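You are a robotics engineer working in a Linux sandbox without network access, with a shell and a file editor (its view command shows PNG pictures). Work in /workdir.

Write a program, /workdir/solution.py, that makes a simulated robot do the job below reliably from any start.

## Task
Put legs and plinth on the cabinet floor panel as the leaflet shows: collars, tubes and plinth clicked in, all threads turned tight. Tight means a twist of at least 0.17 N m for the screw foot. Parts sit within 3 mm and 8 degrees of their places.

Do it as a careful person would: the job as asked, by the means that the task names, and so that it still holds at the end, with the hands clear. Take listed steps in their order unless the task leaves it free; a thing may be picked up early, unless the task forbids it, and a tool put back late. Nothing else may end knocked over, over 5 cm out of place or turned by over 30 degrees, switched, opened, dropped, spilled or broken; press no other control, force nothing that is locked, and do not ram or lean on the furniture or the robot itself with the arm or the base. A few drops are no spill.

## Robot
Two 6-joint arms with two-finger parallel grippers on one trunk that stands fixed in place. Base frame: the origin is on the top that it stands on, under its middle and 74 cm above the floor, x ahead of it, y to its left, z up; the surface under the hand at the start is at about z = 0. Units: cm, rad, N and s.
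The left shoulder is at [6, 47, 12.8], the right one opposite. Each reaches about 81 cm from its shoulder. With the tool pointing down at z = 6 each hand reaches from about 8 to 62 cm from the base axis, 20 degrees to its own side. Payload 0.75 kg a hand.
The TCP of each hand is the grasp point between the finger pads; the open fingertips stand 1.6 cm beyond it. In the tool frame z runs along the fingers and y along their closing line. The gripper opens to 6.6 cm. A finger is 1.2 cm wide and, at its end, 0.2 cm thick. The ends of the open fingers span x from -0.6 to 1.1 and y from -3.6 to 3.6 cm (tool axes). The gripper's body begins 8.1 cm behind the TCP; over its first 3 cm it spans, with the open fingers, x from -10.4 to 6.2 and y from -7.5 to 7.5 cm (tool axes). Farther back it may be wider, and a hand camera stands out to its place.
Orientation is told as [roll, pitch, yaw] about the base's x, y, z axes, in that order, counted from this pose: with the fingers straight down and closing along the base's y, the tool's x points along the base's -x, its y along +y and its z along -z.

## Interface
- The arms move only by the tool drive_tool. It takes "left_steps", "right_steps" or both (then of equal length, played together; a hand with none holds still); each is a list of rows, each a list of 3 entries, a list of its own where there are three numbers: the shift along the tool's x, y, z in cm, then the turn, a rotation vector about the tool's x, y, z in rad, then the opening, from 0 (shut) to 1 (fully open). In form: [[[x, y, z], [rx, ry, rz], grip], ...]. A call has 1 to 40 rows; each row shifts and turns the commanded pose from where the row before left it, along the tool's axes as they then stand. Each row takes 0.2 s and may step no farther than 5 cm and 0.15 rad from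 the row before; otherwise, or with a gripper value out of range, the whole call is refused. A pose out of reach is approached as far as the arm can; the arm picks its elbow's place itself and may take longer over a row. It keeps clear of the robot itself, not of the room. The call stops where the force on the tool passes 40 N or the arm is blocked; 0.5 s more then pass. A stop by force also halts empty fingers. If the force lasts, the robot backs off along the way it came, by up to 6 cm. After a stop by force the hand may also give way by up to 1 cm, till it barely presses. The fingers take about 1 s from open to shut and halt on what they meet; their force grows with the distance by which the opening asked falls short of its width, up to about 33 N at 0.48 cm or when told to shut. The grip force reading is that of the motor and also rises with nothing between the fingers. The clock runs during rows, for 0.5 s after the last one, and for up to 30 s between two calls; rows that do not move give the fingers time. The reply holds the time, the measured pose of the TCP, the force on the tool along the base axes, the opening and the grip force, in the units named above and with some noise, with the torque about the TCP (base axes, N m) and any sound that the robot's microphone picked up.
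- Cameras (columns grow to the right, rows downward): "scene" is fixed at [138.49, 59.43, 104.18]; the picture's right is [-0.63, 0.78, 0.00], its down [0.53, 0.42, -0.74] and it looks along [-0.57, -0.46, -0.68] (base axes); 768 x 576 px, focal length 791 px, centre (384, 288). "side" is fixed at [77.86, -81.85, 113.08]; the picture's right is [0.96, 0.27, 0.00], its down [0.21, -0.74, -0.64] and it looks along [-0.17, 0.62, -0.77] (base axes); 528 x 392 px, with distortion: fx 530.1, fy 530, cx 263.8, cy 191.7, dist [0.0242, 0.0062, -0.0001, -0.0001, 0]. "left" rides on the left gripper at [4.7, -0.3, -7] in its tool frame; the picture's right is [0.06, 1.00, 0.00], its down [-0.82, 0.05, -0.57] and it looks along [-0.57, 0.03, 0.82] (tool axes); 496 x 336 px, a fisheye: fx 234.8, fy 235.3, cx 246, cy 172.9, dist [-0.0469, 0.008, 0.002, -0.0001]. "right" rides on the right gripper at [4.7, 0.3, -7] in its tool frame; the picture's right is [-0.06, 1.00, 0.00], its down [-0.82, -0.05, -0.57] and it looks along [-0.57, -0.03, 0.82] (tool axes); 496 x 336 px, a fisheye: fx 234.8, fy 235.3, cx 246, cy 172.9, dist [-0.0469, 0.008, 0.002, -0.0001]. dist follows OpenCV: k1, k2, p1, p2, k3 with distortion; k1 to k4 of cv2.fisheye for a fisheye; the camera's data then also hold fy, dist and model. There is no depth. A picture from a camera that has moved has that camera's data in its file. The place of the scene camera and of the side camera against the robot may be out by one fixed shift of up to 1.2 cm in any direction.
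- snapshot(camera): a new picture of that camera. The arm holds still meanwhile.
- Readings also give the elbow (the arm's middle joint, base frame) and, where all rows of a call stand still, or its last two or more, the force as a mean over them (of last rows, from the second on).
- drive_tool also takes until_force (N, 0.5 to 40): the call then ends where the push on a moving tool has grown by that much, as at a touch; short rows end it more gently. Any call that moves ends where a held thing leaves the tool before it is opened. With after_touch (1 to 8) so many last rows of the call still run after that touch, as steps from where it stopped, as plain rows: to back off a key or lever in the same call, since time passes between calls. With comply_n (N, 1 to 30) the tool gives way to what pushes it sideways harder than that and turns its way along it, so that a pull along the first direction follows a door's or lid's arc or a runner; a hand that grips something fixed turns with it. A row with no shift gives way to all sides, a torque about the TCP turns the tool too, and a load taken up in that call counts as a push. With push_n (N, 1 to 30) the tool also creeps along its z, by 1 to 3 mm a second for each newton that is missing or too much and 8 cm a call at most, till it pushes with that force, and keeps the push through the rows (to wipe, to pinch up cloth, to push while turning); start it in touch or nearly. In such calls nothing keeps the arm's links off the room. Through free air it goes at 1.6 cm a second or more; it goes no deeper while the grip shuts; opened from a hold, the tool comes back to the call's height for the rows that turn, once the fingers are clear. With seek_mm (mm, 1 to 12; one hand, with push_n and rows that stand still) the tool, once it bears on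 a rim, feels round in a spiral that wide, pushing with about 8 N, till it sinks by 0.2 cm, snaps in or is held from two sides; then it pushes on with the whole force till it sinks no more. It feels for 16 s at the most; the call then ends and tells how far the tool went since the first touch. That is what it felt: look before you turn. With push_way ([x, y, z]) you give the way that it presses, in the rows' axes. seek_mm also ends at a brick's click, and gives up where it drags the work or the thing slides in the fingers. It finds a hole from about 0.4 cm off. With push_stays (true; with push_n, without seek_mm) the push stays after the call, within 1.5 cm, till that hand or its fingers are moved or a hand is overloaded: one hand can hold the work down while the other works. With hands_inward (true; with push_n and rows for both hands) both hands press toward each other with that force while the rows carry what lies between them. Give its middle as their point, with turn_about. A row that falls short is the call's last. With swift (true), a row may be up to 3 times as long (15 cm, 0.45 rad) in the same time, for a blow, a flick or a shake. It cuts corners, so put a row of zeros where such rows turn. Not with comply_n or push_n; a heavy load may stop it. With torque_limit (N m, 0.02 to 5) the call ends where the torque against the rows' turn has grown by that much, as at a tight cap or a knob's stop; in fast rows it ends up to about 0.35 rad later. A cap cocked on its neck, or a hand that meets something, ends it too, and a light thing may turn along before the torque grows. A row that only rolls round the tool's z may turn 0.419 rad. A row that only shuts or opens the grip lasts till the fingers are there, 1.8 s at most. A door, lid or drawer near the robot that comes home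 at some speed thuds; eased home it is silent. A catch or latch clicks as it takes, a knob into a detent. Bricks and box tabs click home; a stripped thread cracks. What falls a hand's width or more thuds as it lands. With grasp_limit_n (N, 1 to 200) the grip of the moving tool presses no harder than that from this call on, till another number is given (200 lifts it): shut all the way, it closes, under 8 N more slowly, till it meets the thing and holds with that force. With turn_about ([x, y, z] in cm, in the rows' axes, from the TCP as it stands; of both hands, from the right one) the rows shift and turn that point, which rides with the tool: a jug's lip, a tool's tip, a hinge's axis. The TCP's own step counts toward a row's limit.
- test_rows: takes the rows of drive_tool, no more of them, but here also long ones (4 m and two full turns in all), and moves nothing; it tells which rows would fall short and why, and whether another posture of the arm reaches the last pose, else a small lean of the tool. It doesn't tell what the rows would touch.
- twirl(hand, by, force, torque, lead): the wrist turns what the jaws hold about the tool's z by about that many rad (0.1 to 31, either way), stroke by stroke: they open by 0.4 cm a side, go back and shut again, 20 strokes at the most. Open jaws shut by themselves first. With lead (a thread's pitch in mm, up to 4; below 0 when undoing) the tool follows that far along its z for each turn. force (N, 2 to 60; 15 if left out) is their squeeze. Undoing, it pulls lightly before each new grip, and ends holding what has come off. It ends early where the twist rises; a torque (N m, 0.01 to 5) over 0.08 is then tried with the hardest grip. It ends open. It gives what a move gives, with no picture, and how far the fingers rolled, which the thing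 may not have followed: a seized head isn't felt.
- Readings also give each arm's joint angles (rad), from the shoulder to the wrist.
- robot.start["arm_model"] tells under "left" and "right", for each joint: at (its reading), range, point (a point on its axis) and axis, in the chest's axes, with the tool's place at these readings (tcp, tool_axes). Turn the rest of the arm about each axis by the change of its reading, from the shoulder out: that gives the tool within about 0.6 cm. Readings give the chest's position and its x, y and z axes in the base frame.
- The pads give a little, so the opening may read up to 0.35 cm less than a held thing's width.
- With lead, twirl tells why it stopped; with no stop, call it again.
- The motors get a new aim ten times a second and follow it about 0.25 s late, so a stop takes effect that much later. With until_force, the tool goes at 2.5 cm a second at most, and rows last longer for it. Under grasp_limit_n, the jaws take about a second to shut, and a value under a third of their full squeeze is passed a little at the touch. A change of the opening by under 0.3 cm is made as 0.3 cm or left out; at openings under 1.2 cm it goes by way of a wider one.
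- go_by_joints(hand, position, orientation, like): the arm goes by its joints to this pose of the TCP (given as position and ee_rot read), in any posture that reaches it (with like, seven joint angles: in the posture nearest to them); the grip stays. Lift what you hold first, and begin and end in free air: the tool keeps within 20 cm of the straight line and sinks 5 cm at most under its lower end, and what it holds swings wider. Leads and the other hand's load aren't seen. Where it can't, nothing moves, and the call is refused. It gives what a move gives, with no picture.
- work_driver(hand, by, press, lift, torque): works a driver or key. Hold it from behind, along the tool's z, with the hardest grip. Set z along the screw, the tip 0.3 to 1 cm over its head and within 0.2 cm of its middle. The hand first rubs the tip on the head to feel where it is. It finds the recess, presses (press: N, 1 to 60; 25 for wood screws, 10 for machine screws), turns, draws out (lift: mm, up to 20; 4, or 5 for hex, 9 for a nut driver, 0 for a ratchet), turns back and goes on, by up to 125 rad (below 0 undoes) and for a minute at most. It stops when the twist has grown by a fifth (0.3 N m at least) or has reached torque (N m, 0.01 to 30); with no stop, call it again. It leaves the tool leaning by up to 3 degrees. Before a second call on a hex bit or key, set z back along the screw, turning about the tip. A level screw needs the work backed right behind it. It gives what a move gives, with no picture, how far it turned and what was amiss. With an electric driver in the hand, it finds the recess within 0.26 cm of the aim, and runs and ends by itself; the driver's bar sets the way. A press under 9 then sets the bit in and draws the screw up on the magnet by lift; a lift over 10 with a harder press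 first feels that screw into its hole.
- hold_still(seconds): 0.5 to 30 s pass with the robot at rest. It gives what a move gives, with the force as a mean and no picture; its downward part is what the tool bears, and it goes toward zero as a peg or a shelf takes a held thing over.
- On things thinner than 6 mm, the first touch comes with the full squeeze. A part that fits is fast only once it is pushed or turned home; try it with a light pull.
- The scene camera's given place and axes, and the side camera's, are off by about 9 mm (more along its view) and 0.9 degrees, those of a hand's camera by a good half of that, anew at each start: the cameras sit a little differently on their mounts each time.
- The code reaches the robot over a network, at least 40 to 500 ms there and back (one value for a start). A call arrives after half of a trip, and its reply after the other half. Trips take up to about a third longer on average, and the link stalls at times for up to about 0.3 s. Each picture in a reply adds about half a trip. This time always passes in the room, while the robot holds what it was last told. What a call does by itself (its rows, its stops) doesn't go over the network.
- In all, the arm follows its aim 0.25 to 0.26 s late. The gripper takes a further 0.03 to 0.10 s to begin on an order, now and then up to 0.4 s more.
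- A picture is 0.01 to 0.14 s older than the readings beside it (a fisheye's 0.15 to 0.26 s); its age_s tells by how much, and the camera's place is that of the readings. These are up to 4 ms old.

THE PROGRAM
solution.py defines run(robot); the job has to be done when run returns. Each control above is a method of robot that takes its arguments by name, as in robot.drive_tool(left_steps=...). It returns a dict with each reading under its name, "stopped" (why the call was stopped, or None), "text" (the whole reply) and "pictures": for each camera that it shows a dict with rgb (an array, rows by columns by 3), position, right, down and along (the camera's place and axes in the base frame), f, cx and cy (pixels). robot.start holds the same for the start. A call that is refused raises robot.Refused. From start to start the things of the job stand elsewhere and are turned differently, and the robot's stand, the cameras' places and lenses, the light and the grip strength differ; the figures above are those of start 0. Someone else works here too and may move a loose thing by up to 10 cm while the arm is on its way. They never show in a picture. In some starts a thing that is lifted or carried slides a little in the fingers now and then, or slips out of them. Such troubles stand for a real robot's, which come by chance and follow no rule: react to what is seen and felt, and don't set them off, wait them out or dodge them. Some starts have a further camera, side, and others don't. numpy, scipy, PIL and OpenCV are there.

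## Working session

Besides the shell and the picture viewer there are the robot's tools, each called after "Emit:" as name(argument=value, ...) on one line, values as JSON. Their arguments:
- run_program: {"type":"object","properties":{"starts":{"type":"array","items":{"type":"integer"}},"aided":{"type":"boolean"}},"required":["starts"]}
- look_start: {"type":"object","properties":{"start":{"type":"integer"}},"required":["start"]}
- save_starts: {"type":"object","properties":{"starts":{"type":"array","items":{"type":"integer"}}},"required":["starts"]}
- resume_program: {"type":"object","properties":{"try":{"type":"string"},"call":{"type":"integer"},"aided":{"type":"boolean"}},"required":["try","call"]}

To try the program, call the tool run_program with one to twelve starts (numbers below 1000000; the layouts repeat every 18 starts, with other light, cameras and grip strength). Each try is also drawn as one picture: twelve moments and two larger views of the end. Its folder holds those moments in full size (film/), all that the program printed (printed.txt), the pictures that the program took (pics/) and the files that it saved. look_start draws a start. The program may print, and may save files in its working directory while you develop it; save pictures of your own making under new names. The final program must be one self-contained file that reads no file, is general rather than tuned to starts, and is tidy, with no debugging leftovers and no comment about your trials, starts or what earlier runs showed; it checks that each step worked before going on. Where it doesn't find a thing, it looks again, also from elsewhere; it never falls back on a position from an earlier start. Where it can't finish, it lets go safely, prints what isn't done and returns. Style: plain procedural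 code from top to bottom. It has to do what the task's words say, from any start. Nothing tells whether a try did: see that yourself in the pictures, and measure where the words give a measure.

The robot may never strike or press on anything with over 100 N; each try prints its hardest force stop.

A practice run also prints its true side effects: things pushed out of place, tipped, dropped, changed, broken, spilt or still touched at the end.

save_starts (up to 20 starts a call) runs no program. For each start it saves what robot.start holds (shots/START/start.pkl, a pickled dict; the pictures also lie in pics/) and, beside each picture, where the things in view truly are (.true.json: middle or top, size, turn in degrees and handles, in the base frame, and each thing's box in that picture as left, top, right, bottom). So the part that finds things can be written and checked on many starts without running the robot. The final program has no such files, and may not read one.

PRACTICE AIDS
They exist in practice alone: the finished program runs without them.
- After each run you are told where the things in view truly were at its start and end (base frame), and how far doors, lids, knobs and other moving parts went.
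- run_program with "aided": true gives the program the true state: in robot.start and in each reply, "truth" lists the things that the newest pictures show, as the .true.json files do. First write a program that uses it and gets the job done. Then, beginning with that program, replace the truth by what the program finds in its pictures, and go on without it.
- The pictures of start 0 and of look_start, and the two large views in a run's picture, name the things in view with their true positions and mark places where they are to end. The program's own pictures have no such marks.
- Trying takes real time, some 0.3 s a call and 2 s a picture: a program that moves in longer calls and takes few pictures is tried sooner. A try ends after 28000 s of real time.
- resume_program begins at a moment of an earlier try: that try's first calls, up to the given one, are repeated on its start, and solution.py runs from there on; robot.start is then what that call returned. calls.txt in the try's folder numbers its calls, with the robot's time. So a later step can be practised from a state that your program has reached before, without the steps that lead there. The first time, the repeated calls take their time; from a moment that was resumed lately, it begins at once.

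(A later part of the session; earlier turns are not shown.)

```bash
cd /workdir; cat dev/p3_shapes.py dev/p4_fit.py
```

```text
# ---------------------------------------------------------------- shapes of the kit's parts and of the fingers

ROOM, FINGER, BLACK, WHITE, STRIPE, MAT, WOOD, BLUE, CREAM, STEEL, TABLE = range(11)
COLOURS = np.array([[140, 132, 120], [35, 35, 35], [32, 32, 33], [232, 232, 232], [155, 165, 185], [100, 107, 120],
                    [135, 95, 45], [125, 135, 158], [200, 195, 175], [170, 170, 165], [195, 192, 183]], float)


def ring(r, z0, z1, colour, bore=0.0):
    return {"r": r, "z": (z0, z1), "bore": bore, "colour": colour}


def hull(points, colour, traced=True):
    """A convex solid: its faces' planes and its sharp edges."""
    h = ConvexHull(np.array(points, float))
    edges = [h.points[np.delete(h.simplices[i], k)] for i in range(len(h.simplices))
             for k, j in enumerate(h.neighbors[i]) if i < j and h.equations[i, :3] @ h.equations[j, :3] < 0.999]
    return {"planes": np.unique(h.equations.round(5), axis=0), "edges": edges if traced else [], "colour": colour,
            "low": h.min_bound, "high": h.max_bound}


def box(x, y, z, colour, traced=True):
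    return hull([(a, b, c) for a in x for b in y for c in z], colour, traced)


# The panel's frame: origin in the middle of its upper face, -x toward the edge marked for the plinth.
HOLES = np.array([[-3.5, -13.5, 0], [6.0, -13.5, 0], [-3.5, 13.5, 0], [6.0, 13.5, 0]])
HOLE_RADIUS = 1.72
STRIPE_X = (-9.8, -8.4)
STRIPE_Y = 18.7
PANEL_TOP = 2.7
MAT_TOP = 0.9

# Every part's origin is the middle of its underside.
SHAPES = {
    "panel": [dict(box((-10.5, 10.5), (-19, 19), (-1.8, 0), WOOD), face=True)],
    "board": [box((-19.7, 11.3), (-40, 40), (-2.7, -2.0), WOOD), box((-19.48, 11.08), (-39.78, 39.78), (-2.6, -1.8), MAT),
              box((-28, 13), (-46, 43), (-3, -2.7), TABLE, False)]
             + [box((-18.2, -4.0), (y - 2, y + 2), (-1.8, -0.4), WOOD) for y in (26.2, 35.2)]
             + [box(x, (y - 1.5, y + 1.5), (-1.8, 0.4), WOOD) for y in (-8, 8) for x in ((-19.3, -17.93), (-16.67, -15.3))],
    "collar": [ring(1.66, 0, 1.0, BLACK), ring(2.79, 1.0, 1.38, BLACK), ring(2.13, 1.38, 3.36, BLACK)],
    "tube": [ring(1.665, 0, 8.14, BLACK)],
    "foot": [ring(1.17, 0, 2.9, BLACK), ring(2.55, 2.9, 4.0, BLACK)],
    "clip": [ring(2.24, 0, 1.6, CREAM, 1.75), box((-4.2, -2.6), (-0.8, 0.8), (0, 1.6), CREAM),
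             box((-2.6, -2.1), (-0.55, 0.55), (0, 1.6), CREAM)],
    "plinth": [box((-0.6, 0.6), (-19, 19), (0, 9.2), BLUE)]
              + [box(x, (y - w, y + w), z, STEEL) for y in (-13.5, 13.5)
                 for x, w, z in (((0.6, 0.7), 1.2, (3.6, 6.2)), ((0.7, 2.6), 0.5, (4.1, 4.6)), ((1.85, 2.55), 0.35, (2.7, 4.1)))],
}


def thing(kind, T):
    return {"kind": kind, "T": T, "shape": SHAPES[kind]}


def cast(things, origin, directions):
    """For rays from one point: the distance, colour and number of the first thing that each meets."""
    n = len(directions)
    depth, colour, owner = np.full(n, 1e4), np.full(n, ROOM), np.full(n, -1)
    with np.errstate(divide="ignore", invalid="ignore"):
        for k, t in enumerate(things):
            o = (origin - t["T"][:3, 3]) @ t["T"][:3, :3]
            d = directions @ t["T"][:3, :3] + 1e-12
            for s in t["shape"]:
                if "planes" in s:
                    slope = d @ s["planes"][:, :3].T
                    at = -(s["planes"][:, :3] @ o + s["planes"][:, 3]) / slope
                    near = np.where(slope < 0, at, -1e9).max(1)
                    far = np.where(slope > 0, at, 1e9).min(1)
                else:
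                    a, b = d[:, 0] ** 2 + d[:, 1] ** 2, d[:, :2] @ o[:2]
                    root = np.sqrt(b * b - a * (o[:2] @ o[:2] - s["r"] ** 2))
                    z0, z1 = (s["z"][0] - o[2]) / d[:, 2], (s["z"][1] - o[2]) / d[:, 2]
                    near = np.maximum((-b - root) / a, np.minimum(z0, z1))
                    far = np.minimum((-b + root) / a, np.maximum(z0, z1))
                    if s["bore"]:
                        root = np.sqrt(b * b - a * (o[:2] @ o[:2] - s["bore"] ** 2))
                        near = np.where((near > (-b - root) / a) & (near < (-b + root) / a), (-b + root) / a, near)
                hit = (near < far) & (near > 0) & (near < depth)
                depth[hit], colour[hit], owner[hit] = near[hit], s["colour"], k
                if s.get("face"):
                    p = o + d[hit] * near[hit, None]
                    c = np.where((p[:, 0] > STRIPE_X[0]) & (p[:, 0] < STRIPE_X[1]) & (np.abs(p[:, 1]) < STRIPE_Y), STRIPE, WHITE)
                    bare = (p[:, 2] < -1e-3) | (np.linalg.norm(p[:, None] - HOLES, axis=2).min(1) < HOLE_RADIUS)
                    colour[hit] = np.where(bare, WOOD, c)
    return depth, colour, owner


def line_points(a, b, step):
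    a, b = np.array(a, float), np.array(b, float)
    n = max(2, int(np.linalg.norm(b - a) / step))
    return np.hstack([a + (b - a) * ((np.arange(n) + 0.5) / n)[:, None], np.tile(unit(b - a), (n, 1))])


def circle_points(centre, r, step):
    a = np.linspace(0, 2 * np.pi, max(16, int(2 * np.pi * r / step)), endpoint=False)
    return np.c_[centre + r * np.c_[np.cos(a), np.sin(a), 0 * a], -np.sin(a), np.cos(a), 0 * a]


def outline(t, eye):
    """Points and directions, in the thing's own frame, along the lines where it may show an edge."""
    o = put(inv(t["T"]), eye)
    step = 0.7 if t["kind"] in ("panel", "board", "plinth") else 0.25
    out = [np.zeros((0, 6))]
    for s in t["shape"]:
        if "planes" in s:
            out += [line_points(a, b, step) for a, b in s["edges"]]
        else:
            out += [circle_points([0, 0, z], r, step) for z in s["z"] for r in (s["r"], s["bore"]) if r]
            if np.hypot(o[0], o[1]) > s["r"]:
                for side in (-1, 1):
                    a = np.arctan2(o[1], o[0]) + side * np.arccos(s["r"] / np.hypot(o[0], o[1]))
                    x, y = s["r"] * np.cos(a), s["r"] * np.sin(a)
                    out.append(line_points([x, y, s["z"][0]], [x, y, s["z"][1]], step))
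        if s.get("face"):
            out += [circle_points(h, HOLE_RADIUS, 0.25) for h in HOLES]
            out += [line_points([x, -STRIPE_Y, 0], [x, STRIPE_Y, 0], step) for x in STRIPE_X]
    return np.vstack(out)


def finger_shape(side):
    tip = [(x, side * y, 1.63) for x in (-0.17, 0.82) for y in (0, 0.18)]
    root = [(x, side * y, -3) for x in (-1.79, 1.75) for y in (0.44, 2.16)]
    blade = hull(tip + root, FINGER, False)
    blade["edges"] = [np.array(e) for e in ((tip[0], tip[2]), (tip[0], root[0]), (tip[3], root[3]))]
    heel = [(x, side * y, z) for y in (0.4, 3.6) for x, z in ((-2, -3), (1.8, -3), (2.7, -4.4), (2.7, -6), (1.8, -8), (-3.2, -8))]
    return [blade, hull(heel, FINGER, False)]


FINGERS = {side: finger_shape(side) for side in (-1, 1)}


def fingers(tool, width):
    return [{"kind": "finger", "T": tool @ pose([0, side * width / 2, 0]), "shape": FINGERS[side]} for side in (-1, 1)]


def surface_points(points, step):
    """Points about `step` apart on the faces of the convex hull of some points."""
    h = ConvexHull(np.array(points, float))
    out = []
    for a, b, c in h.points[h.simplices]:
        n = int(max(np.linalg.norm(b - a), np.linalg.norm(c - a), np.linalg.norm(c - b)) / step) + 1
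        out += [a + (b - a) * i / n + (c - a) * j / n for i in range(n + 1) for j in range(n + 1 - i)]
    out = np.array(out)
    return out[np.unique(np.round(out / step), axis=0, return_index=True)[1]]


def box_points(x, y, z, step):
    return surface_points([(a, b, c) for a in x for b in y for c in z], step)


BLADE_POINTS = surface_points([(x, y, 1.63) for x in (-0.2, 0.85) for y in (0, 0.25)]
                              + [(x, y, -3) for x in (-1.8, 1.8) for y in (0.4, 2.2)], 0.7)
HEEL_POINTS = box_points((-2.6, 2.6), (0.3, 2.5), (-8.1, -3.4), 1.1)
BODY_POINTS = np.vstack([box_points((-3.5, 2.7), (-7.5, 7.5), (-13, -8.1), 1.6), box_points((2.7, 6.2), (-1.8, 1.8), (-10, -5.8), 1.2),
                         box_points((-10.4, -3.5), (-2.5, 2.5), (-14, -8.1), 2.0), box_points((-3.5, 3.5), (-3.5, 3.5), (-23, -13), 2.5)])


def hand_points(width, blades=True):
    finger = (np.vstack([BLADE_POINTS, HEEL_POINTS]) if blades else HEEL_POINTS) + [0, width / 2, 0]
    return np.vstack([finger, finger * [1, -1, 1], BODY_POINTS])


def distance(things, P):
    """How far each point is from the nearest of the things; less than zero inside."""
    least = np.full(P.shape[:-1], 1e3)
    for t in things:
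        p = (P - t["T"][:3, 3]) @ t["T"][:3, :3]
        for s in t["shape"]:
            if "planes" in s:
                d = np.maximum(s["low"] - p, p - s["high"])
            else:
                d = np.stack([np.hypot(p[..., 0], p[..., 1]) - s["r"], np.maximum(s["z"][0] - p[..., 2], p[..., 2] - s["z"][1])], -1)
            least = np.minimum(least, np.sqrt((np.maximum(d, 0) ** 2).sum(-1)) + np.minimum(d.max(-1), 0))
    return least

# ---------------------------------------------------------------- fitting the shapes to a picture

def picture(pic):
    """The picture with its float copy."""
    return dict(pic, image=pic["rgb"].astype(np.float32))


def visible_edges(pic, C, things, used):
    """The edges that the things numbered in `used` should show from the camera pose C."""
    eye, to_camera = C[:3, 3], inv(C)
    rows = [outline(things[k], eye) for k in used]
    owner = np.concatenate([np.full(len(r), k) for k, r in zip(used, rows)])
    local = np.vstack([r[:, :3] for r in rows])
    P = np.vstack([put(things[k]["T"], r[:, :3]) for k, r in zip(used, rows)])
    D = np.vstack([r[:, 3:] @ things[k]["T"][:3, :3].T for k, r in zip(used, rows)])
    Pc = put(to_camera, P)
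    uv = project(pic, Pc)
    along = project(pic, put(to_camera, P + 0.01 * D)) - uv
    keep = in_picture(pic, uv, 5) & (Pc[:, 2] > 0)
    owner, local, P, uv, along = owner[keep], local[keep], P[keep], uv[keep], along[keep]
    normal = unit(along)[:, ::-1] * [1, -1]
    steps = np.array([-2.5, -0.3, 0.3, 2.5])
    probes = rays(pic, uv[:, None] + normal[:, None] * steps[:, None]).reshape(-1, 3) @ C[:3, :3].T
    depth, colour, hit = (a.reshape(-1, 4) for a in cast(things, eye, probes))
    distance = np.linalg.norm(P - eye, axis=1)
    keep = (colour[:, 0] == colour[:, 1]) & (colour[:, 2] == colour[:, 3]) & (colour[:, 1] != colour[:, 2])
    keep &= (depth[:, 1:3].min(1) > distance * 0.97 - 0.1) & (hit[:, 1:3] == owner[:, None]).any(1)
    keep &= (colour != FINGER).all(1) | (colour == CREAM).any(1) | (colour == BLUE).any(1)
    keep &= (colour != ROOM).all(1) | (colour == BLACK).any(1) | (colour == WHITE).any(1)
    keep &= np.linalg.norm(COLOURS[colour[:, 2]] - COLOURS[colour[:, 1]], axis=1) > 60
    return {"owner": owner[keep], "local": local[keep], "uv": uv[keep], "normal": normal[keep],
            "sides": colour[keep, 1:3], "weight": np.minimum(1, np.linalg.norm(along[keep], axis=1) * 100 * 0.25 / 2.5)}


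def edge_strength(pic, edges, reach):
    """How well the picture matches each edge at every half pixel along its normal."""
    steps = np.arange(-reach - 2, reach + 2.01, 0.5)
    at = edges["uv"][:, None] + edges["normal"][:, None] * steps[:, None]
    along = edges["normal"][:, None, ::-1] * [1, -1]
    line = (sample(pic["image"], at) + sample(pic["image"], at + along) + sample(pic["image"], at - along)) / 3
    a, b = COLOURS[edges["sides"][:, 0]], COLOURS[edges["sides"][:, 1]]
    level = np.einsum("nsc,nc->ns", line, (b - a) / ((b - a) ** 2).sum(1)[:, None])
    strength = level[:, 6:-2] - level[:, 2:-6]
    bright = np.log(line.mean(2) / pic.get("gain", 1.0) + 15)
    off = np.maximum(np.abs(bright[:, :-8] - np.log(a.mean(1) + 15)[:, None]), np.abs(bright[:, 8:] - np.log(b.mean(1) + 15)[:, None]))
    likeness = np.exp(-(np.maximum(off - 0.35, 0) / 0.35) ** 2) * in_picture(pic, at[:, 4:-4], 2)
    return steps[4:-4], strength / pic.get("gain", 1.0), likeness


def find_edges(pic, edges, reach):
    """How far along its normal each edge shows, and whether it shows at all."""
    steps, strength, likeness = edge_strength(pic, edges, reach)
    peak = np.zeros_like(strength, bool)
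    peak[:, 1:-1] = (strength[:, 1:-1] >= strength[:, :-2]) & (strength[:, 1:-1] > strength[:, 2:])
    score = np.minimum(strength, 0.6) * likeness * peak
    k = np.clip((score * (1 - 0.4 * (steps / reach) ** 2)).argmax(1), 1, len(steps) - 2)
    i = np.arange(len(k))
    a, b, c = strength[i, k - 1], strength[i, k], strength[i, k + 1]
    return steps[k] + 0.5 * np.clip(0.5 * (c - a) / (2 * b - a - c + 1e-9), -1, 1), score[i, k] > 0.15


def edge_slopes(pic, C, things, edges):
    """Where each edge lies, and the pixels that it moves along its normal per shift of its thing."""
    poses = np.array([t["T"] for t in things])[edges["owner"]]
    P = np.einsum("nij,nj->ni", poses[:, :3, :3], edges["local"]) + poses[:, :3, 3]
    to_camera = inv(C)
    return P, np.stack([((project(pic, put(to_camera, P + 0.01 * e)) - edges["uv"]) * edges["normal"]).sum(1) * 100 for e in np.eye(3)], 1)


def fit(pic, C, things, spread, free=None, used=None, reaches=(12, 8, 5, 3, 2, 2)):
    """Fit the camera's pose, and the poses of the free things, to the edges in a picture.

    spread is the covariance of the camera's guess, and free maps a thing's number to the covariance of its guess.
    The free things are updated in place. Returns the camera's pose, the covariance of all that was fitted
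    and, for each thing, how many edges it should show and how many of them were found."""
    free = free or {}
    used = [k for k, t in enumerate(things) if t["kind"] != "finger"] if used is None else used
    riders = {k: [k] + [i for i, t in enumerate(things) if t.get("set") and things[k]["kind"] == "panel"] for k in free}
    n = 6 + 6 * len(free)
    prior = np.zeros((n, n))
    for j, S in enumerate([spread] + list(free.values())):
        prior[6 * j:6 * j + 6, 6 * j:6 * j + 6] = np.linalg.inv(S)
    guesses = [C] + [things[k]["T"] for k in free]
    H, seen = prior, np.zeros((len(things), 2))
    for reach in reaches:
        edges = visible_edges(pic, C, things, used)
        if len(edges["uv"]) < 5:
            break
        offset, found = find_edges(pic, edges, reach)
        P, g = edge_slopes(pic, C, things, edges)
        J = np.hstack([-g, -np.cross(P - C[:3, 3], g)] + [np.hstack([g, np.cross(P - things[k]["T"][:3, 3], g)])
                                                         * np.isin(edges["owner"], riders[k])[:, None] for k in free])
        drift = np.concatenate([gap(a, b) for a, b in zip([C] + [things[k]["T"] for k in free], guesses)])
        step = np.zeros(n)
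        for width in np.geomspace(reach, max(0.5, reach / 6), 6):
            w = found * edges["weight"] / (1 + ((offset - J @ step) / width) ** 2) ** 2 / max(1.0, width) ** 2
            H = prior + (J.T * w) @ J
            step = np.linalg.solve(H, (J.T * w) @ offset - prior @ drift)
        C = nudged(C, step[:6])
        for j, k in enumerate(free):
            origin = things[k]["T"][:3, 3]
            move = nudged(pose(origin), step[6 + 6 * j:12 + 6 * j]) @ pose(-origin)
            for i in riders[k]:
                things[i]["T"] = move @ things[i]["T"]
        good = found & (np.abs(offset - J @ step) < 1.0)
        seen = np.stack([np.bincount(edges["owner"], w, len(things)) for w in (edges["weight"], edges["weight"] * good)], 1)
    return C, np.linalg.inv(H), seen


def covariance(shift, turn):
    return np.diag(np.r_[np.ones(3) * shift, np.ones(3) * turn] ** 2)


def align_roughly(pic, C, things, spread):
    """The camera pose within its spread at which the picture's light and dark best match the things."""
    h, w = pic["rgb"].shape[:2]
    uv = np.stack(np.meshgrid(np.arange(4, w, 9.0), np.arange(4, h, 9.0)), -1).reshape(-1, 2)
    d = rays(pic, uv) @ C[:3, :3].T
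    solid = [t for t in things if t["kind"] != "finger" and not t.get("held")]
    carried = [t for t in things if t["kind"] == "finger" or t.get("held")]
    depth, colour, _ = cast(solid, C[:3, 3], d)
    clear = (cast(carried, C[:3, 3], d)[2] < 0) & in_picture(pic, uv, 0)
    mask = cv2.resize(cv2.erode(clear.reshape(-1, len(np.arange(4, w, 9.0))).astype(np.float32), np.ones((2, 2))), (w, h))
    keep = (colour != ROOM) & (depth < 80)
    P, wanted = d[keep] * depth[keep, None], np.log(COLOURS[colour[keep]] + 20)
    wanted = np.c_[wanted.mean(1), 1.5 * (wanted[:, 0] - wanted[:, 2])]
    image = np.log(pic["image"] + 20)
    image = np.dstack([image.mean(2), 1.5 * (image[..., 0] - image[..., 2]), mask])
    image = cv2.GaussianBlur(image, (0, 0), 1.5)
    random = np.random.default_rng(0)
    prior = np.linalg.inv(spread)
    mean, S = np.zeros(6), spread
    for _ in range(7):
        tries = np.vstack([mean, random.multivariate_normal(mean, S, 250)])
        at = project(pic, (P - tries[:, None, :3]) @ (rot(tries[:, 3:]) @ C[:3, :3]))
        got = sample(image, at)
        weight = got[..., 2:] * in_picture(pic, at, 0)[..., None]
        total = weight.sum(1, keepdims=True) + 1e-6
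        a = got[..., :2] - (got[..., :2] * weight).sum(1, keepdims=True) / total
        b = wanted - (wanted * weight).sum(1, keepdims=True) / total
        score = (a * b * weight).sum((1, 2)) / np.sqrt((a * a * weight).sum((1, 2)) * (b * b * weight).sum((1, 2)) + 1e-6)
        score -= 0.003 * np.einsum("ni,ij,nj->n", tries, prior, tries)
        best = tries[np.argsort(-score)[:20]]
        S = 0.7 * np.cov(best.T) + 0.3 * S
        mean = best.mean(0)
    return nudged(C, mean)


def fit_mount(pic, mount, width):
    """Where the hand's camera really sits, told by the outline of the fingers, and the share of it that was found."""
    blades = [{"kind": "blade", "T": f["T"], "shape": [dict(f["shape"][0], colour=BLACK)]} for f in fingers(np.eye(4), width)]
    edges = visible_edges(pic, mount, blades, [0, 1])
    P = np.array([put(blades[k]["T"], p) for k, p in zip(edges["owner"], edges["local"])])
    outward = np.where(edges["sides"][:, :1] == BLACK, 3, -3) * edges["normal"]
    grey = np.log(cv2.GaussianBlur(pic["image"].mean(2), (0, 0), 1.5) + 20)
    span = np.arange(-1.8, 1.81, 0.15)
    tries = np.stack(np.meshgrid(span, span, span), -1).reshape(-1, 3)
    uv = project(pic, (P - mount[:3, 3] - tries[:, None]) @ mount[:3, :3])
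    score = np.clip(sample(grey, uv + outward) - sample(grey, uv - outward), -1, 0.8).mean(1)
    mount, _, seen = fit(pic, shifted(mount, tries[score.argmax()]), blades, covariance(0.5, 0.005), reaches=(8, 5, 3, 2, 2))
    return mount, seen[:, 1].sum() / max(seen[:, 0].sum(), 1)
```

```bash
cd /workdir; cat dev/p5_arm.py dev/p6_move.py
```

```text
# ---------------------------------------------------------------- knowing where a hand really is

HANDS = ("left", "right")
FULL_WIDTH = 6.6
# What is unknown of an arm: its joints' offsets, a nudge of its base and a nudge of its tool.
ARM_SPREAD = np.r_[0.015, 0.025, 0.04, 0.06, 0.06, 0.06, [1.5] * 3, 0.008, 0.008, 0.02, [0.3] * 3, [0.015] * 3]


def corrected_model(model, errors):
    base = nudged(pose(model["points"][1]), errors[6:12]) @ pose(-model["points"][1])
    return {"at": model["at"] - errors[:6], "range": model["range"], "points": put(base, model["points"]),
            "axes": model["axes"] @ base[:3, :3].T, "tool": base @ model["tool"] @ pose(errors[12:15], rot(errors[15:]))}


def new_arm(start, hand):
    model = arm_from_model(start["arm_model"][hand], frame(start["chest position"], start["chest axes"]))
    q = inverse(model, read_pose(start, hand), read_joints(start, hand))[0]
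    mount = inv(read_pose(start, hand)) @ camera_pose(start["pictures"][hand])
    return {"hand": hand, "model": model, "real": model, "errors": np.zeros(18), "doubt": np.diag(ARM_SPREAD ** 2),
            "q": q, "aim": q, "q_seen": q, "told_mount": mount, "mount": mount, "width": start[hand + "_width"],
            "grip": 1.0, "held": None, "in_hand": None, "way": np.zeros(6), "in_step": False}


def tool_pose(arm):
    return forward(arm["real"], arm["q"])[0]


def note(job, reply):
    """Take over the readings of a reply."""
    for arm in job["arms"].values():
        arm["q"] = inverse(arm["model"], read_pose(reply, arm["hand"]), read_joints(reply, arm["hand"]))[0]
        arm["width"] = reply[arm["hand"] + "_width"]
        if arm["held"] is not None:
            arm["held"]["T"] = tool_pose(arm) @ arm["in_hand"]
    job["snaps"] += sum(line.startswith("heard") and ("snap" in line or "click" in line) for line in reply["text"].split("\n"))
    return reply


def camera_slopes(arm):
    C = tool_pose(arm) @ arm["mount"]
    return np.stack([gap(forward(corrected_model(arm["model"], arm["errors"] + 1e-4 * e), arm["q"])[0] @ arm["mount"], C) * 1e4
                     for e in np.eye(18)], 1)


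def snapshot(job, camera):
    return picture(job["robot"].snapshot(camera=camera)["pictures"][camera])


def look(job, arm, learn=True):
    """Take a picture with the hand's camera and fit the hand's pose and the loose things to it."""
    pic = snapshot(job, arm["hand"])
    arm["q"] = inverse(arm["model"], camera_pose(pic) @ inv(arm["told_mount"]), arm["q"])[0]
    moved = min(1.0, np.linalg.norm(arm["q"] - arm["q_seen"]))
    arm["doubt"][12:, 12:] += covariance(0.05, 0.002) * (moved + 0.05)
    arm["q_seen"] = arm["q"]
    H = camera_slopes(arm)
    spread = H @ arm["doubt"] @ H.T + (covariance(0.02, 0.001) if learn else covariance(0.3, 0.015))
    guess = tool_pose(arm) @ arm["mount"]
    if arm["held"] is not None:
        arm["held"]["T"] = tool_pose(arm) @ arm["in_hand"]
    things = job["things"] + fingers(tool_pose(arm), arm["width"])
    used = [k for k, t in enumerate(job["things"]) if not t.get("held")]
    C, reaches = guess, (6, 4, 3, 2, 2)
    if np.trace(spread[3:, 3:]) > 0.015 ** 2:
        C, reaches = align_roughly(pic, guess, things, spread), (12, 8, 5, 3, 2, 2)
        things = job["things"] + fingers(C @ inv(arm["mount"]), arm["width"])
    free = {k: things[k]["spread"] for k in used if "spread" in things[k] and not things[k].get("set")}
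    C, after, seen = fit(pic, C, things, spread, free, used, reaches)
    for j, k in enumerate(free):
        things[k]["spread"] = after[6 + 6 * j:12 + 6 * j, 6 + 6 * j:12 + 6 * j] + covariance([0.03, 0.03, 1e-3], [1e-4, 1e-4, 0.003])
    if learn:
        gain = arm["doubt"] @ H.T @ np.linalg.inv(spread)
        arm["errors"] = arm["errors"] + gain @ gap(C, guess)
        arm["doubt"] = arm["doubt"] - gain @ (spread - after[:6, :6]) @ gain.T
        arm["real"] = corrected_model(arm["model"], arm["errors"])
    trace("look", arm, pic, C, things, seen, gap(C, guess))
    return pic, C, seen


def look_at_held(job, arm, pic, C, spread):
    """Fit the held part's place in the hand. Returns the share of its outline that was found."""
    tool = C @ inv(arm["mount"])
    held = arm["held"]
    held["T"] = tool @ arm["in_hand"]
    things = job["things"] + fingers(tool, arm["width"])
    k = next(k for k, t in enumerate(things) if t is held)
    _, _, seen = fit(pic, C, things, covariance(1e-3, 1e-4), {k: spread}, [k], (20, 14, 9, 6, 4, 3, 2, 2))
    change = gap(held["T"], tool @ arm["in_hand"])
    arm["in_hand"] = inv(tool) @ held["T"]
    trace("held", arm, pic, C, things, seen, change)
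    return seen[k, 1] / max(seen[k, 0], 1)


# ---------------------------------------------------------------- moving soft joints

class Setback(Exception):
    """A step went otherwise than planned."""


SHOULDER = np.eye(6)[1]
STIFFNESS = np.array([105.0, 260.0, 330.0, 38.0, 100.0, 5.0])


def drive(job, arm, aims, rest=0, pace=1.0, **options):
    """Take the commanded pose through the given joint angles, with `rest` still rows at the end."""
    rows, T = [], forward(arm["model"], arm["aim"])[0]
    for aim in aims:
        start = arm["aim"]
        d = gap(forward(arm["model"], aim)[0], T)
        n = int(max(np.linalg.norm(d[:3]) / 3.0, np.linalg.norm(d[3:]) / 0.11, np.abs(aim - start).max() / 0.11) / pace) + 1
        for i in range(1, n + 1):
            before, T = T, forward(arm["model"], start + (aim - start) * i / n)[0]
            step = inv(before) @ T
            rows.append([step[:3, 3].tolist(), rotvec(step[:3, :3]).tolist(), arm["grip"]])
        arm["aim"] = aim
    rows += [[[0, 0, 0], [0, 0, 0], arm["grip"]]] * rest
    for i in range(0, len(rows), 40):
        reply = note(job, job["robot"].drive_tool(**{arm["hand"] + "_steps": rows[i:i + 40]}, **options))
        trace("drive", arm, reply)
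        if reply["stopped"]:
            arm["aim"], arm["in_step"] = arm["q"], False
            break
    return reply


def get_in_step(job, arm):
    """Command a whole pose once, so that the program knows exactly where the rows' steps begin."""
    T = forward(arm["model"], arm["aim"])[0]
    note(job, job["robot"].go_by_joints(hand=arm["hand"], position=T[:3, 3].tolist(), like=np.insert(arm["aim"], 2, 0).tolist(),
                                        orientation=Rotation.from_matrix(T[:3, :3] @ TOOL_DOWN).as_euler("xyz").tolist()))
    arm["in_step"] = True


def set_grip(job, arm, width, rest=1, **options):
    arm["grip"] = float(np.clip(width / FULL_WIDTH, 0, 1))
    return drive(job, arm, [], rest, **options)


def slack(arm, q):
    """How far each joint's aim must lie from q to bear the arm's weight, and how far beyond that to overcome friction."""
    T = forward(arm["model"], q)[0]
    wrist = T[:3, 3] - 16 * T[:3, 2] - arm["model"]["points"][1]
    r = np.hypot(wrist[0], wrist[1])
    return (-np.array([0, 0.007 + 0.0004 * r, 0.006 + 0.00012 * r, 0, -0.002, 0]),
            np.array([0.002, 0.009 + 0.00027 * r, 0.008, 0.003, 0.004, 0.003]))


def follow(job, arm, qs, rest=0, pace=1.0):
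    """Go through the given joint angles, with each aim leading by the joint's friction."""
    aims = []
    for q, before in zip(qs, [arm["q"]] + list(qs)):
        weight, friction = slack(arm, q)
        arm["way"] = np.where(np.abs(q - before) > 0.002, np.sign(q - before), arm["way"])
        aims.append(q + weight + arm["way"] * friction)
    reply = drive(job, arm, aims, rest, pace)
    trace("follow", arm, qs)
    return reply


def solve(arm, T, near=None):
    q, short = inverse(arm["real"], T, arm["q"] if near is None else near)
    if not short < 1.5:
        raise Setback(f"the {arm['hand']} arm does not reach {T[:3, 3].round(1)}")
    return q


def line_to(arm, T, step=1.0):
    """Joint angles along the straight line from the tool's pose to T."""
    now, q, qs = tool_pose(arm), arm["q"], []
    d = gap(T, now)
    n = int(max(np.linalg.norm(d[:3]) / step, np.linalg.norm(d[3:]) / 0.1)) + 1
    for i in range(1, n + 1):
        q = solve(arm, nudged(now, d * i / n), q)
        qs.append(q)
    return qs


def slopes_at(arm, q, in_hand):
    """The pose of a frame that rides with the tool, and its Jacobian."""
    T, J = forward(arm["real"], q)
    P = T @ in_hand
    return P, np.vstack([J[:3] + np.cross(J[3:].T, P[:3, 3] - T[:3, 3]).T, J[3:]])


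def lowered_to(arm, in_hand, height):
    """The joint angles at which the shoulder alone has brought a frame in the hand to a height."""
    q = arm["q"]
    for _ in range(3):
        P, J = slopes_at(arm, q, in_hand)
        q = q + SHOULDER * (height - P[2, 3]) / J[2, 1]
    return q


def trim(job, arm, in_hand, goal, allowed, landing=False, tries=5):
    """Bring a frame in the hand to its goal by small moves, made as far as may be by the joints that stick least.

    With `landing` it is only lined up, so that lowering the shoulder will bring it there. Returns what is left of the way."""
    for attempt in range(tries + 1):
        P, J = slopes_at(arm, lowered_to(arm, in_hand, goal[2, 3]) if landing else arm["q"], in_hand)
        e = gap(goal, P)
        trace("trim", arm, e)
        if np.abs(e / allowed).max() < 1 or attempt == tries:
            return e
        A, moving = J / allowed[:, None], np.ones(6, bool)
        for j, least in ((1, 0 if landing else 0.012), (0, 0.003), (2, 0.004), (3, 0.0015), (4, 0.0015), (5, 0.003), (5, 0)):
            step = np.linalg.solve((A * moving).T @ (A * moving) + np.diag([2e4, 3e3, 3e3, 500, 500, 500]), (A * moving).T @ (e / allowed))
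            moving[j] &= abs(step[j]) >= least
        if landing:
            step[1] = 0
        way = np.where(step != 0, np.sign(step), arm["way"])
        way[1] = np.sign(step[1])
        aim = arm["aim"] + step + (way - arm["way"]) * slack(arm, arm["q"])[1]
        arm["way"] = way
        drive(job, arm, [aim], 1)


def bear_down(job, arm, q, point, force, rest=1):
    """Aim so that the hand, held at q, presses straight down on a point with about that force."""
    T, J = forward(arm["real"], q)
    torque = -force * (J[2] + J[3:].T @ np.cross(point - T[:3, 3], UP)) / 100
    weight, friction = slack(arm, q)
    arm["way"] = SHOULDER * (force > 0)
    return drive(job, arm, [q + weight + arm["way"] * friction + torque / STIFFNESS], rest, 0.5)


def approach(azimuth, tilt):
    """The tool's axes when it points down and, by `tilt`, toward `azimuth`, with the fingers closing level."""
    return Rotation.from_euler("ZY", np.stack(np.broadcast_arrays(azimuth, -tilt), -1)).as_matrix() @ TOOL_DOWN


def bearing(arm, p):
    d = np.asarray(p)[:2] - arm["real"]["points"][1][:2]
    return np.arctan2(d[1], d[0])


def stretch(arm, T):
    """The distance from the shoulder to the wrist with the tool at T."""
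    wrist = put(inv(arm["real"]["tool"]), arm["real"]["points"][4])
    return np.linalg.norm(T[..., :3, :3] @ wrist + T[..., :3, 3] - arm["real"]["points"][1], axis=-1)


def held_points(arm):
    if arm["held"] is None:
        return np.zeros((0, 3))
    return put(arm["in_hand"], outline(arm["held"], np.array([0, 0, 1e3]))[::4, :3])


def obstacles(job, *but):
    return [t for t in job["things"] if not t.get("held") and not any(t is b for b in but)] + job["kept_clear"]


def path_clearance(job, arm, qs):
    points = np.vstack([hand_points(max(arm["width"], arm["grip"] * FULL_WIDTH)), held_points(arm)])
    steps = [qs[0]] + [a + (b - a) * f for a, b in zip(qs, qs[1:])
                       for f in np.linspace(0, 1, int(np.abs(b - a).max() / 0.05) + 2)[1:]]
    P = np.array([put(forward(arm["real"], q)[0], points) for q in steps])
    return distance(obstacles(job), P).min(1)


def travel(job, arm, T, rest=1, margin=2.5):
    """Go to T by the joints, raising the arm on the way as far as is needed to stay clear, and come down at the end."""
    if not arm["in_step"]:
        get_in_step(job, arm)
    start, goal = arm["q"], solve(arm, T)
    margin = min(margin, path_clearance(job, arm, [start])[0] - 0.3, path_clearance(job, arm, [goal])[0] - 0.3)
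    for lift in np.arange(0.05, 0.5, 0.05):
        qs = [start - (lift - 0.05) * SHOULDER, goal - lift * SHOULDER, goal][int(lift < 0.06):]
        if path_clearance(job, arm, [start] + qs).min() > margin:
            break
    return follow(job, arm, qs, rest)
```

```bash
cd /workdir; cat dev/p7_plan.py dev/p8_steps.py dev/devtools.py
```

```text
# ---------------------------------------------------------------- choosing how to hold a part

PAD = pose([0.3, 0, 0.8])
GRIP_HEIGHT = {"collar": 2.6, "tube": 6.4, "foot": 3.6, "clip": 1.15}
GRIP_WIDTH = {"collar": 4.26, "tube": 3.33, "foot": 5.1, "clip": 4.48}
# Over the panel's face: where a part's underside meets its seat, and where it ends.
MOUTH = {"collar": 0.0, "tube": 2.36, "clip": 8.54, "foot": 8.54}
HOME = {"collar": -1.0, "tube": 0.4, "clip": 2.36, "foot": 5.9}
TILTS = np.arange(0, 1.11, 0.1)
AZIMUTHS = np.radians(np.arange(0, 360, 7.5))
FULL_STRETCH = 59.6


def opening(kind):
    return min(FULL_WIDTH, GRIP_WIDTH[kind] + 1.8)


def grasp_poses(kind, p, azimuths, tilts):
    azimuths, tilts = np.broadcast_arrays(azimuths, tilts)
    T = np.tile(pose(p + GRIP_HEIGHT[kind] * UP), (azimuths.size, 1, 1))
    T[:, :3, :3] = approach(azimuths.ravel(), tilts.ravel())
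    return (T @ inv(PAD)).reshape(azimuths.shape + (4, 4))


def hand_clearance(things, T, width):
    """For tool poses: how far the fingers' blades stay from what stands about, and the rest of the hand from everything."""
    near = [t for t in things if distance([t], T[:, :3, 3]).min() < 16]
    blades = np.vstack([BLADE_POINTS + [0, width / 2, 0], BLADE_POINTS * [1, -1, 1] - [0, width / 2, 0]])
    standing = [t for t in near if t["kind"] not in ("panel", "board") and distance([t], T[:1, :3, 3])[0] < 8]
    return np.minimum(*(distance(some, P @ T[:, :3, :3].transpose(0, 2, 1) + T[:, None, :3, 3]).min(1)
                        for some, P in ((standing, blades), (near, hand_points(width, False)))))


def grasp_costs(job, arm, part, where, rise=3.0, without=None):
    """How awkward it is to hold a part at a pose, by azimuth from its own x axis and by tilt; the hand must also rise."""
    p = where[:3, 3]
    azimuths = yaw_of(where) + AZIMUTHS[:, None]
    T = grasp_poses(part["kind"], p, azimuths, TILTS)
    spare = FULL_STRETCH - np.maximum(stretch(arm, T), stretch(arm, T + pose(rise * UP) - np.eye(4)))
    swing = wrap(azimuths - bearing(arm, p))
    ok = (spare > 0) & (np.abs(swing) < 1.25)
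    cost = np.full(spare.shape, np.inf)
    if ok.any():
        things = [t for t in obstacles(job, part, without) if np.linalg.norm(t["T"][:2, 3] - p[:2]) > 1 or t["kind"] in ("panel", "board")]
        clear = hand_clearance(things, T[ok], opening(part["kind"]))
        if part["kind"] == "clip":
            lug = {"kind": "lug", "T": where, "shape": part["shape"][1:]}
            clear = np.minimum(clear, 2 * hand_clearance([lug], T[ok], GRIP_WIDTH["clip"]) + 0.6)
        cost[ok] = np.where(clear > 0.3, np.maximum(2.0 - clear, 0) ** 2 + 0.25 * np.maximum(3.0 - spare[ok], 0) ** 2, np.inf)
    return cost + 0.5 * swing ** 2 + 0.6 * (TILTS - 0.25) ** 2


def cheapest_carry(arm, part, source, here, goal, there):
    """The best way to take a part from one pose to another, given the costs of holding it at each."""
    if part["kind"] == "clip":
        i, k = np.unravel_index((here + there).argmin(), here.shape)
        j = i
    else:
        k = (here.min(0) + there.min(0)).argmin()
        i, j = here[:, k].argmin(), there[:, k].argmin()
    return {"arm": arm, "part": part, "cost": here[i, k] + there[j, k], "tilt": TILTS[k], "goal": goal,
            "from": yaw_of(source) + AZIMUTHS[i], "to": yaw_of(goal) + AZIMUTHS[j]}


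def free_spots(job, part, points):
    """Those of the points, in the panel's frame, where a part can stand level and apart."""
    P = put(job["panel"]["T"], points)
    others = [t for t in obstacles(job, part) if t["kind"] not in ("panel", "board")]
    free = np.min([distance(others, P + h * UP) for h in (0.5, 3.5)], 0) > 4.5
    free &= np.linalg.norm(points[:, None] - HOLES, axis=2).min(1) > 5
    return [pose(p, job["panel"]["T"][:3, :3]) for p in P[free]]


def plan_relay(job, sources, goal, at_goal):
    """The best way to the goal with a stop on the panel, where the part changes hands or is gripped anew."""
    part = sources[0][1]
    best = [{"cost": np.inf}]
    grid = np.array([(x, y, 0) for x in np.arange(-7.5, 6, 2.0) for y in np.arange(-9, 6.1, 2.0)])
    for spot in free_spots(job, part, grid):
        at_spot = {hand: grasp_costs(job, arm, part, spot) for hand, arm in job["arms"].items()}
        for steps in range(-6, 7) if part["kind"] == "clip" else [0]:
            turned = nudged(spot, np.r_[0, 0, 0, 0, 0, steps * AZIMUTHS[1]])
            costs = {hand: np.roll(c, -steps, 0) for hand, c in at_spot.items()}
            first = min((cheapest_carry(arm, p, p["T"], here, turned, costs[arm["hand"]]) for arm, p, here in sources), key=cost_of)
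            second = min((cheapest_carry(arm, first["part"], turned, costs[hand], goal, at_goal[hand])
                          for hand, arm in job["arms"].items()), key=cost_of)
            if first["cost"] + second["cost"] < sum(map(cost_of, best)):
                best = [first, second]
    return best


def cost_of(carry):
    return carry["cost"]


def plan_fetch(job, parts, goal, rise):
    """The carries, one or two, that bring one of the parts to the goal."""
    at_goal = {hand: grasp_costs(job, arm, parts[0], goal, rise) for hand, arm in job["arms"].items()}
    sources = [(arm, part, grasp_costs(job, arm, part, part["T"])) for arm in job["arms"].values() for part in parts]
    direct = [min((cheapest_carry(arm, part, part["T"], here, goal, at_goal[arm["hand"]]) for arm, part, here in sources), key=cost_of)]
    if direct[0]["cost"] < 2.0 or min(here.min() for _, _, here in sources) > 3.0:
        return direct
    return min(direct, plan_relay(job, sources, goal, at_goal), key=lambda carries: sum(map(cost_of, carries)) + len(carries))

# ---------------------------------------------------------------- taking and setting down

def above(arm, T, height):
    """T raised by a height, and drawn toward the shoulder as far as the arm's reach asks for."""
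    T = shifted(T, height * UP)
    a = bearing(arm, T[:3, 3])
    return shifted(T, -max(0, stretch(arm, T) - FULL_STRETCH) * 1.1 * np.array([np.cos(a), np.sin(a), 0]))


def take(job, arm, part, azimuth, tilt):
    kind = part["kind"]
    G = grasp_poses(kind, part["T"][:3, 3], azimuth, tilt)
    arm["grip"] = opening(kind) / FULL_WIDTH
    travel(job, arm, above(arm, G, 6))
    look(job, arm)
    G = grasp_poses(kind, part["T"][:3, 3], azimuth, tilt)
    follow(job, arm, line_to(arm, G), 1)
    trim(job, arm, PAD, G @ PAD, np.array([0.15, 0.15, 0.15, 0.02, 0.02, 0.04]))
    look(job, arm)
    reply = set_grip(job, arm, 0, 2)
    trace("took", arm, kind, arm["width"], reply[arm["hand"] + "_gripper_force"])
    arm["held"], arm["in_hand"], part["held"] = part, inv(tool_pose(arm)) @ part["T"], True
    follow(job, arm, line_to(arm, above(arm, tool_pose(arm), 4)))


def let_go(job, arm, rise=4):
    part = arm["held"]
    bear_down(job, arm, arm["q"], part["T"][:3, 3], 0, 0)
    arm["held"], part["held"] = None, False
    set_grip(job, arm, opening(part["kind"]))
    follow(job, arm, line_to(arm, above(arm, tool_pose(arm), rise)))


def bring_over(job, arm, goal, azimuth, height):
    """Bring the held part to a height over its goal and measure how it sits in the fingers. Returns the goal, turned to suit."""
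    part = arm["held"]
    if part["kind"] != "clip":
        along = inv(arm["in_hand"])[:3, 1]
        goal = pose(goal[:3, 3], rot(UP * (azimuth + np.pi / 2 - np.arctan2(along[1], along[0]))))
    travel(job, arm, above(arm, goal @ inv(arm["in_hand"]), height))
    pic, C, _ = look(job, arm)
    look_at_held(job, arm, pic, C, covariance(0.2, [0.03, 0.03, 0.03 if part["kind"] == "clip" else 1e-3]))
    return goal


def lead_in(job, arm, entry, depth=0.6):
    """Line the held part up over the mouth of its seat and lower it. Tells whether it went in."""
    part = arm["held"]
    follow(job, arm, line_to(arm, shifted(entry @ inv(arm["in_hand"]), 0.8 * UP)), 1)
    trim(job, arm, arm["in_hand"], entry, np.array([0.05, 0.05, 0.05, 0.02, 0.02, 0.015 if part["kind"] == "clip" else 0.1]), True)
    weight, friction = slack(arm, arm["q"])
    aim = arm["aim"].copy()
    aim[1] = (lowered_to(arm, arm["in_hand"], entry[2, 3] - depth) + weight + friction)[1] + 0.005
    arm["way"][1] = 1
    drive(job, arm, [aim], 1, 0.2)
    trace("led in", arm, gap(part["T"], entry))
    return part["T"][2, 3] < entry[2, 3] - 0.25


def press_home(job, arm, goal):
    part = arm["held"]
    snaps = job["snaps"]
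    follow(job, arm, line_to(arm, goal @ inv(arm["in_hand"]), 0.5))
    for force in (4, 8, 12, 17, 22, 28):
        if job["snaps"] > snaps:
            break
        reply = bear_down(job, arm, solve(arm, goal @ inv(arm["in_hand"])), goal[:3, 3], force, 3)
        trace("press", arm, force, gap(part["T"], goal), reply.get(arm["hand"] + "_mean force"))
    return job["snaps"] > snaps

# ---- development only
import pickle, os, time
np.set_printoptions(precision=2, suppress=True, linewidth=200)
LOG = {"n": 0, "t": 0, "verbose": 1, "calls": 0}
def overlay(pic,C,things,used=None,s=2):
    im=cv2.resize((255*(pic['rgb'][...,::-1]/255.)**.75).astype('u1'),None,fx=s,fy=s,interpolation=cv2.INTER_CUBIC).copy()
    used=[k for k,t in enumerate(things) if t['kind']!='finger'] if used is None else used
    e=visible_edges(pic,C,things,used)
    if len(e['uv'])==0: return im
    off,f=find_edges(pic,e,2)
    for uv,o,ff in zip(e['uv'],off,f):
        cv2.rectangle(im,tuple(np.floor((uv+.5)*s-.5).astype(int)),tuple(np.floor((uv+.5)*s+.5).astype(int)),(0,255,0) if ff and abs(o)<1 else (0,0,255),-1)
    return im
def sixs(g): return f"{g[:3]} {np.round(np.degrees(g[3:]),1)}"
def trace(what, arm, *a):
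    if what in ("look", "held"):
        pic, C, things, seen, g = a
        LOG["n"] += 1
        os.makedirs("ov", exist_ok=True)
        cv2.imwrite(f"ov/{LOG['n']:03d}_{what}.jpg", overlay(pic, C, things))
        pickle.dump(({k: v for k, v in pic.items() if k != "image"}, C, [{k: v for k, v in t.items() if k != "shape"} for t in things],
                     {k: v for k, v in arm.items() if k != "held"} if arm else None), open(f"ov/{LOG['n']:03d}.pkl", "wb"))
        print(f"  {what} #{LOG['n']} t={LOG['t']} seen {seen.sum(0).round()} change {sixs(g)}")
    elif what == "drive":
        r = a[0]; LOG["t"] = r["t"]
        extra = [l for l in r["text"].split("\n") if not l.startswith(("left_", "right_", "chest", "t:", "left joints", "right joints"))]
        if extra or r["stopped"] or LOG["verbose"] > 1:
            print("  drive t", r["t"], tool_pose(arm)[:3, 3], "F", r[arm["hand"] + "_ft_force"], "w", arm["width"], r["stopped"], extra)
    elif what == "trim":
        if LOG["verbose"]: print("    trim", sixs(a[0]))
    elif what == "follow":
        LOG.setdefault("follow", []).append(dict(hand=arm["hand"], qs=a[0], aim=arm["aim"].copy(), q=arm["q"].copy(), way=arm["way"].copy(), step=arm["in_step"], held=arm["held"] is not None))
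        pickle.dump(LOG["follow"], open("follow.pkl", "wb"))
    else:
        print(" ", what, *a)
def true_world():
    K=pose([59.2,5.5,2.7])
    w=[thing('panel',K),thing('board',K)]
    for p in [(66.7,-20.5),(58.9,-29.5),(51.1,-20.5),(43.3,-29.5)]: w.append(thing('collar',pose([*p,.9])))
    for p in [(66.7,-29.5),(58.9,-20.5),(51.1,-29.5),(43.3,-20.5)]: w.append(thing('tube',pose([*p,.9])))
    for p in [(52.5,31.7),(43.8,31.7),(52.5,40.7),(43.8,40.7)]: w.append(thing('foot',pose([*p,.9])))
    for p in [(64.5,31.7),(64.5,40.7)]: w.append(thing('clip',pose([*p,.9])))
    w.append(thing('plinth',pose([41.9,5.5,.9])))
    return w
def truth(job, kind=None, cam="scene"):
    r = job["robot"].snapshot(camera=cam)
    for t in r.get("truth", []):
        if kind is None or kind in t["name"]: print("   TRUTH", t["name"], t["centre"], "yaw", t["yaw"], "tilt", t["tilt"])
def checkpoint(job, name):
    r = job["robot"].hold_still(seconds=0.5); note(job, r)
    pickle.dump({k: v for k, v in job.items() if k != "robot"}, open(f"cp_{name}.pkl", "wb"))
    print("CHECKPOINT", name, "t", r["t"])
def restore(robot, path):
    job = pickle.load(open(path, "rb")); job["robot"] = robot
    for t in job["things"]: t["shape"] = SHAPES[t["kind"]]; t["T"] = frame(t["T"][:3, 3], t["T"][:3, :3].T)
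    note(job, robot.start)
    return job

def dev_job(robot):
    job = {"robot": robot, "snaps": 0, "arms": {h: new_arm(robot.start, h) for h in HANDS}, "things": true_world()}
    K = job["things"][0]["T"]
    job["kept_clear"] = [{"kind": "leaflet", "T": K, "shape": [box((-55, x), (-26, 26), (-3, z), ROOM) for x, z in ((-24.5, 6), (-30, 15), (-36, 24))]}]
    for arm in job["arms"].values():
        arm["mount"], share = fit_mount(picture(robot.start["pictures"][arm["hand"]]), arm["mount"], arm["width"])
    return job
def show(p): print("PLAN", p["arm"]["hand"], {k: round(float(p[k]), 2) for k in ("cost", "tilt", "from", "to")})
def warm_up(job):
    job["panel"] = job["things"][0]
    for hand, s in (("left", 1), ("right", -1)):
        arm = job["arms"][hand]
        for p, t in (([52, 14 * s, 18], .5), ([44, 5.5 + 28 * s, 22], 0.1)):
            travel(job, arm, pose(p, approach(bearing(arm, p), t)), 2); look(job, arm)
def park(job, arm):
    s = 1 if arm["hand"] == "left" else -1
    p = [42, 5.5 + 32 * s, 24]
    travel(job, arm, pose(p, approach(bearing(arm, p), 0)), 0)
def seat(job, hole, z): return job["panel"]["T"] @ pose(HOLES[hole] + z * UP)
```

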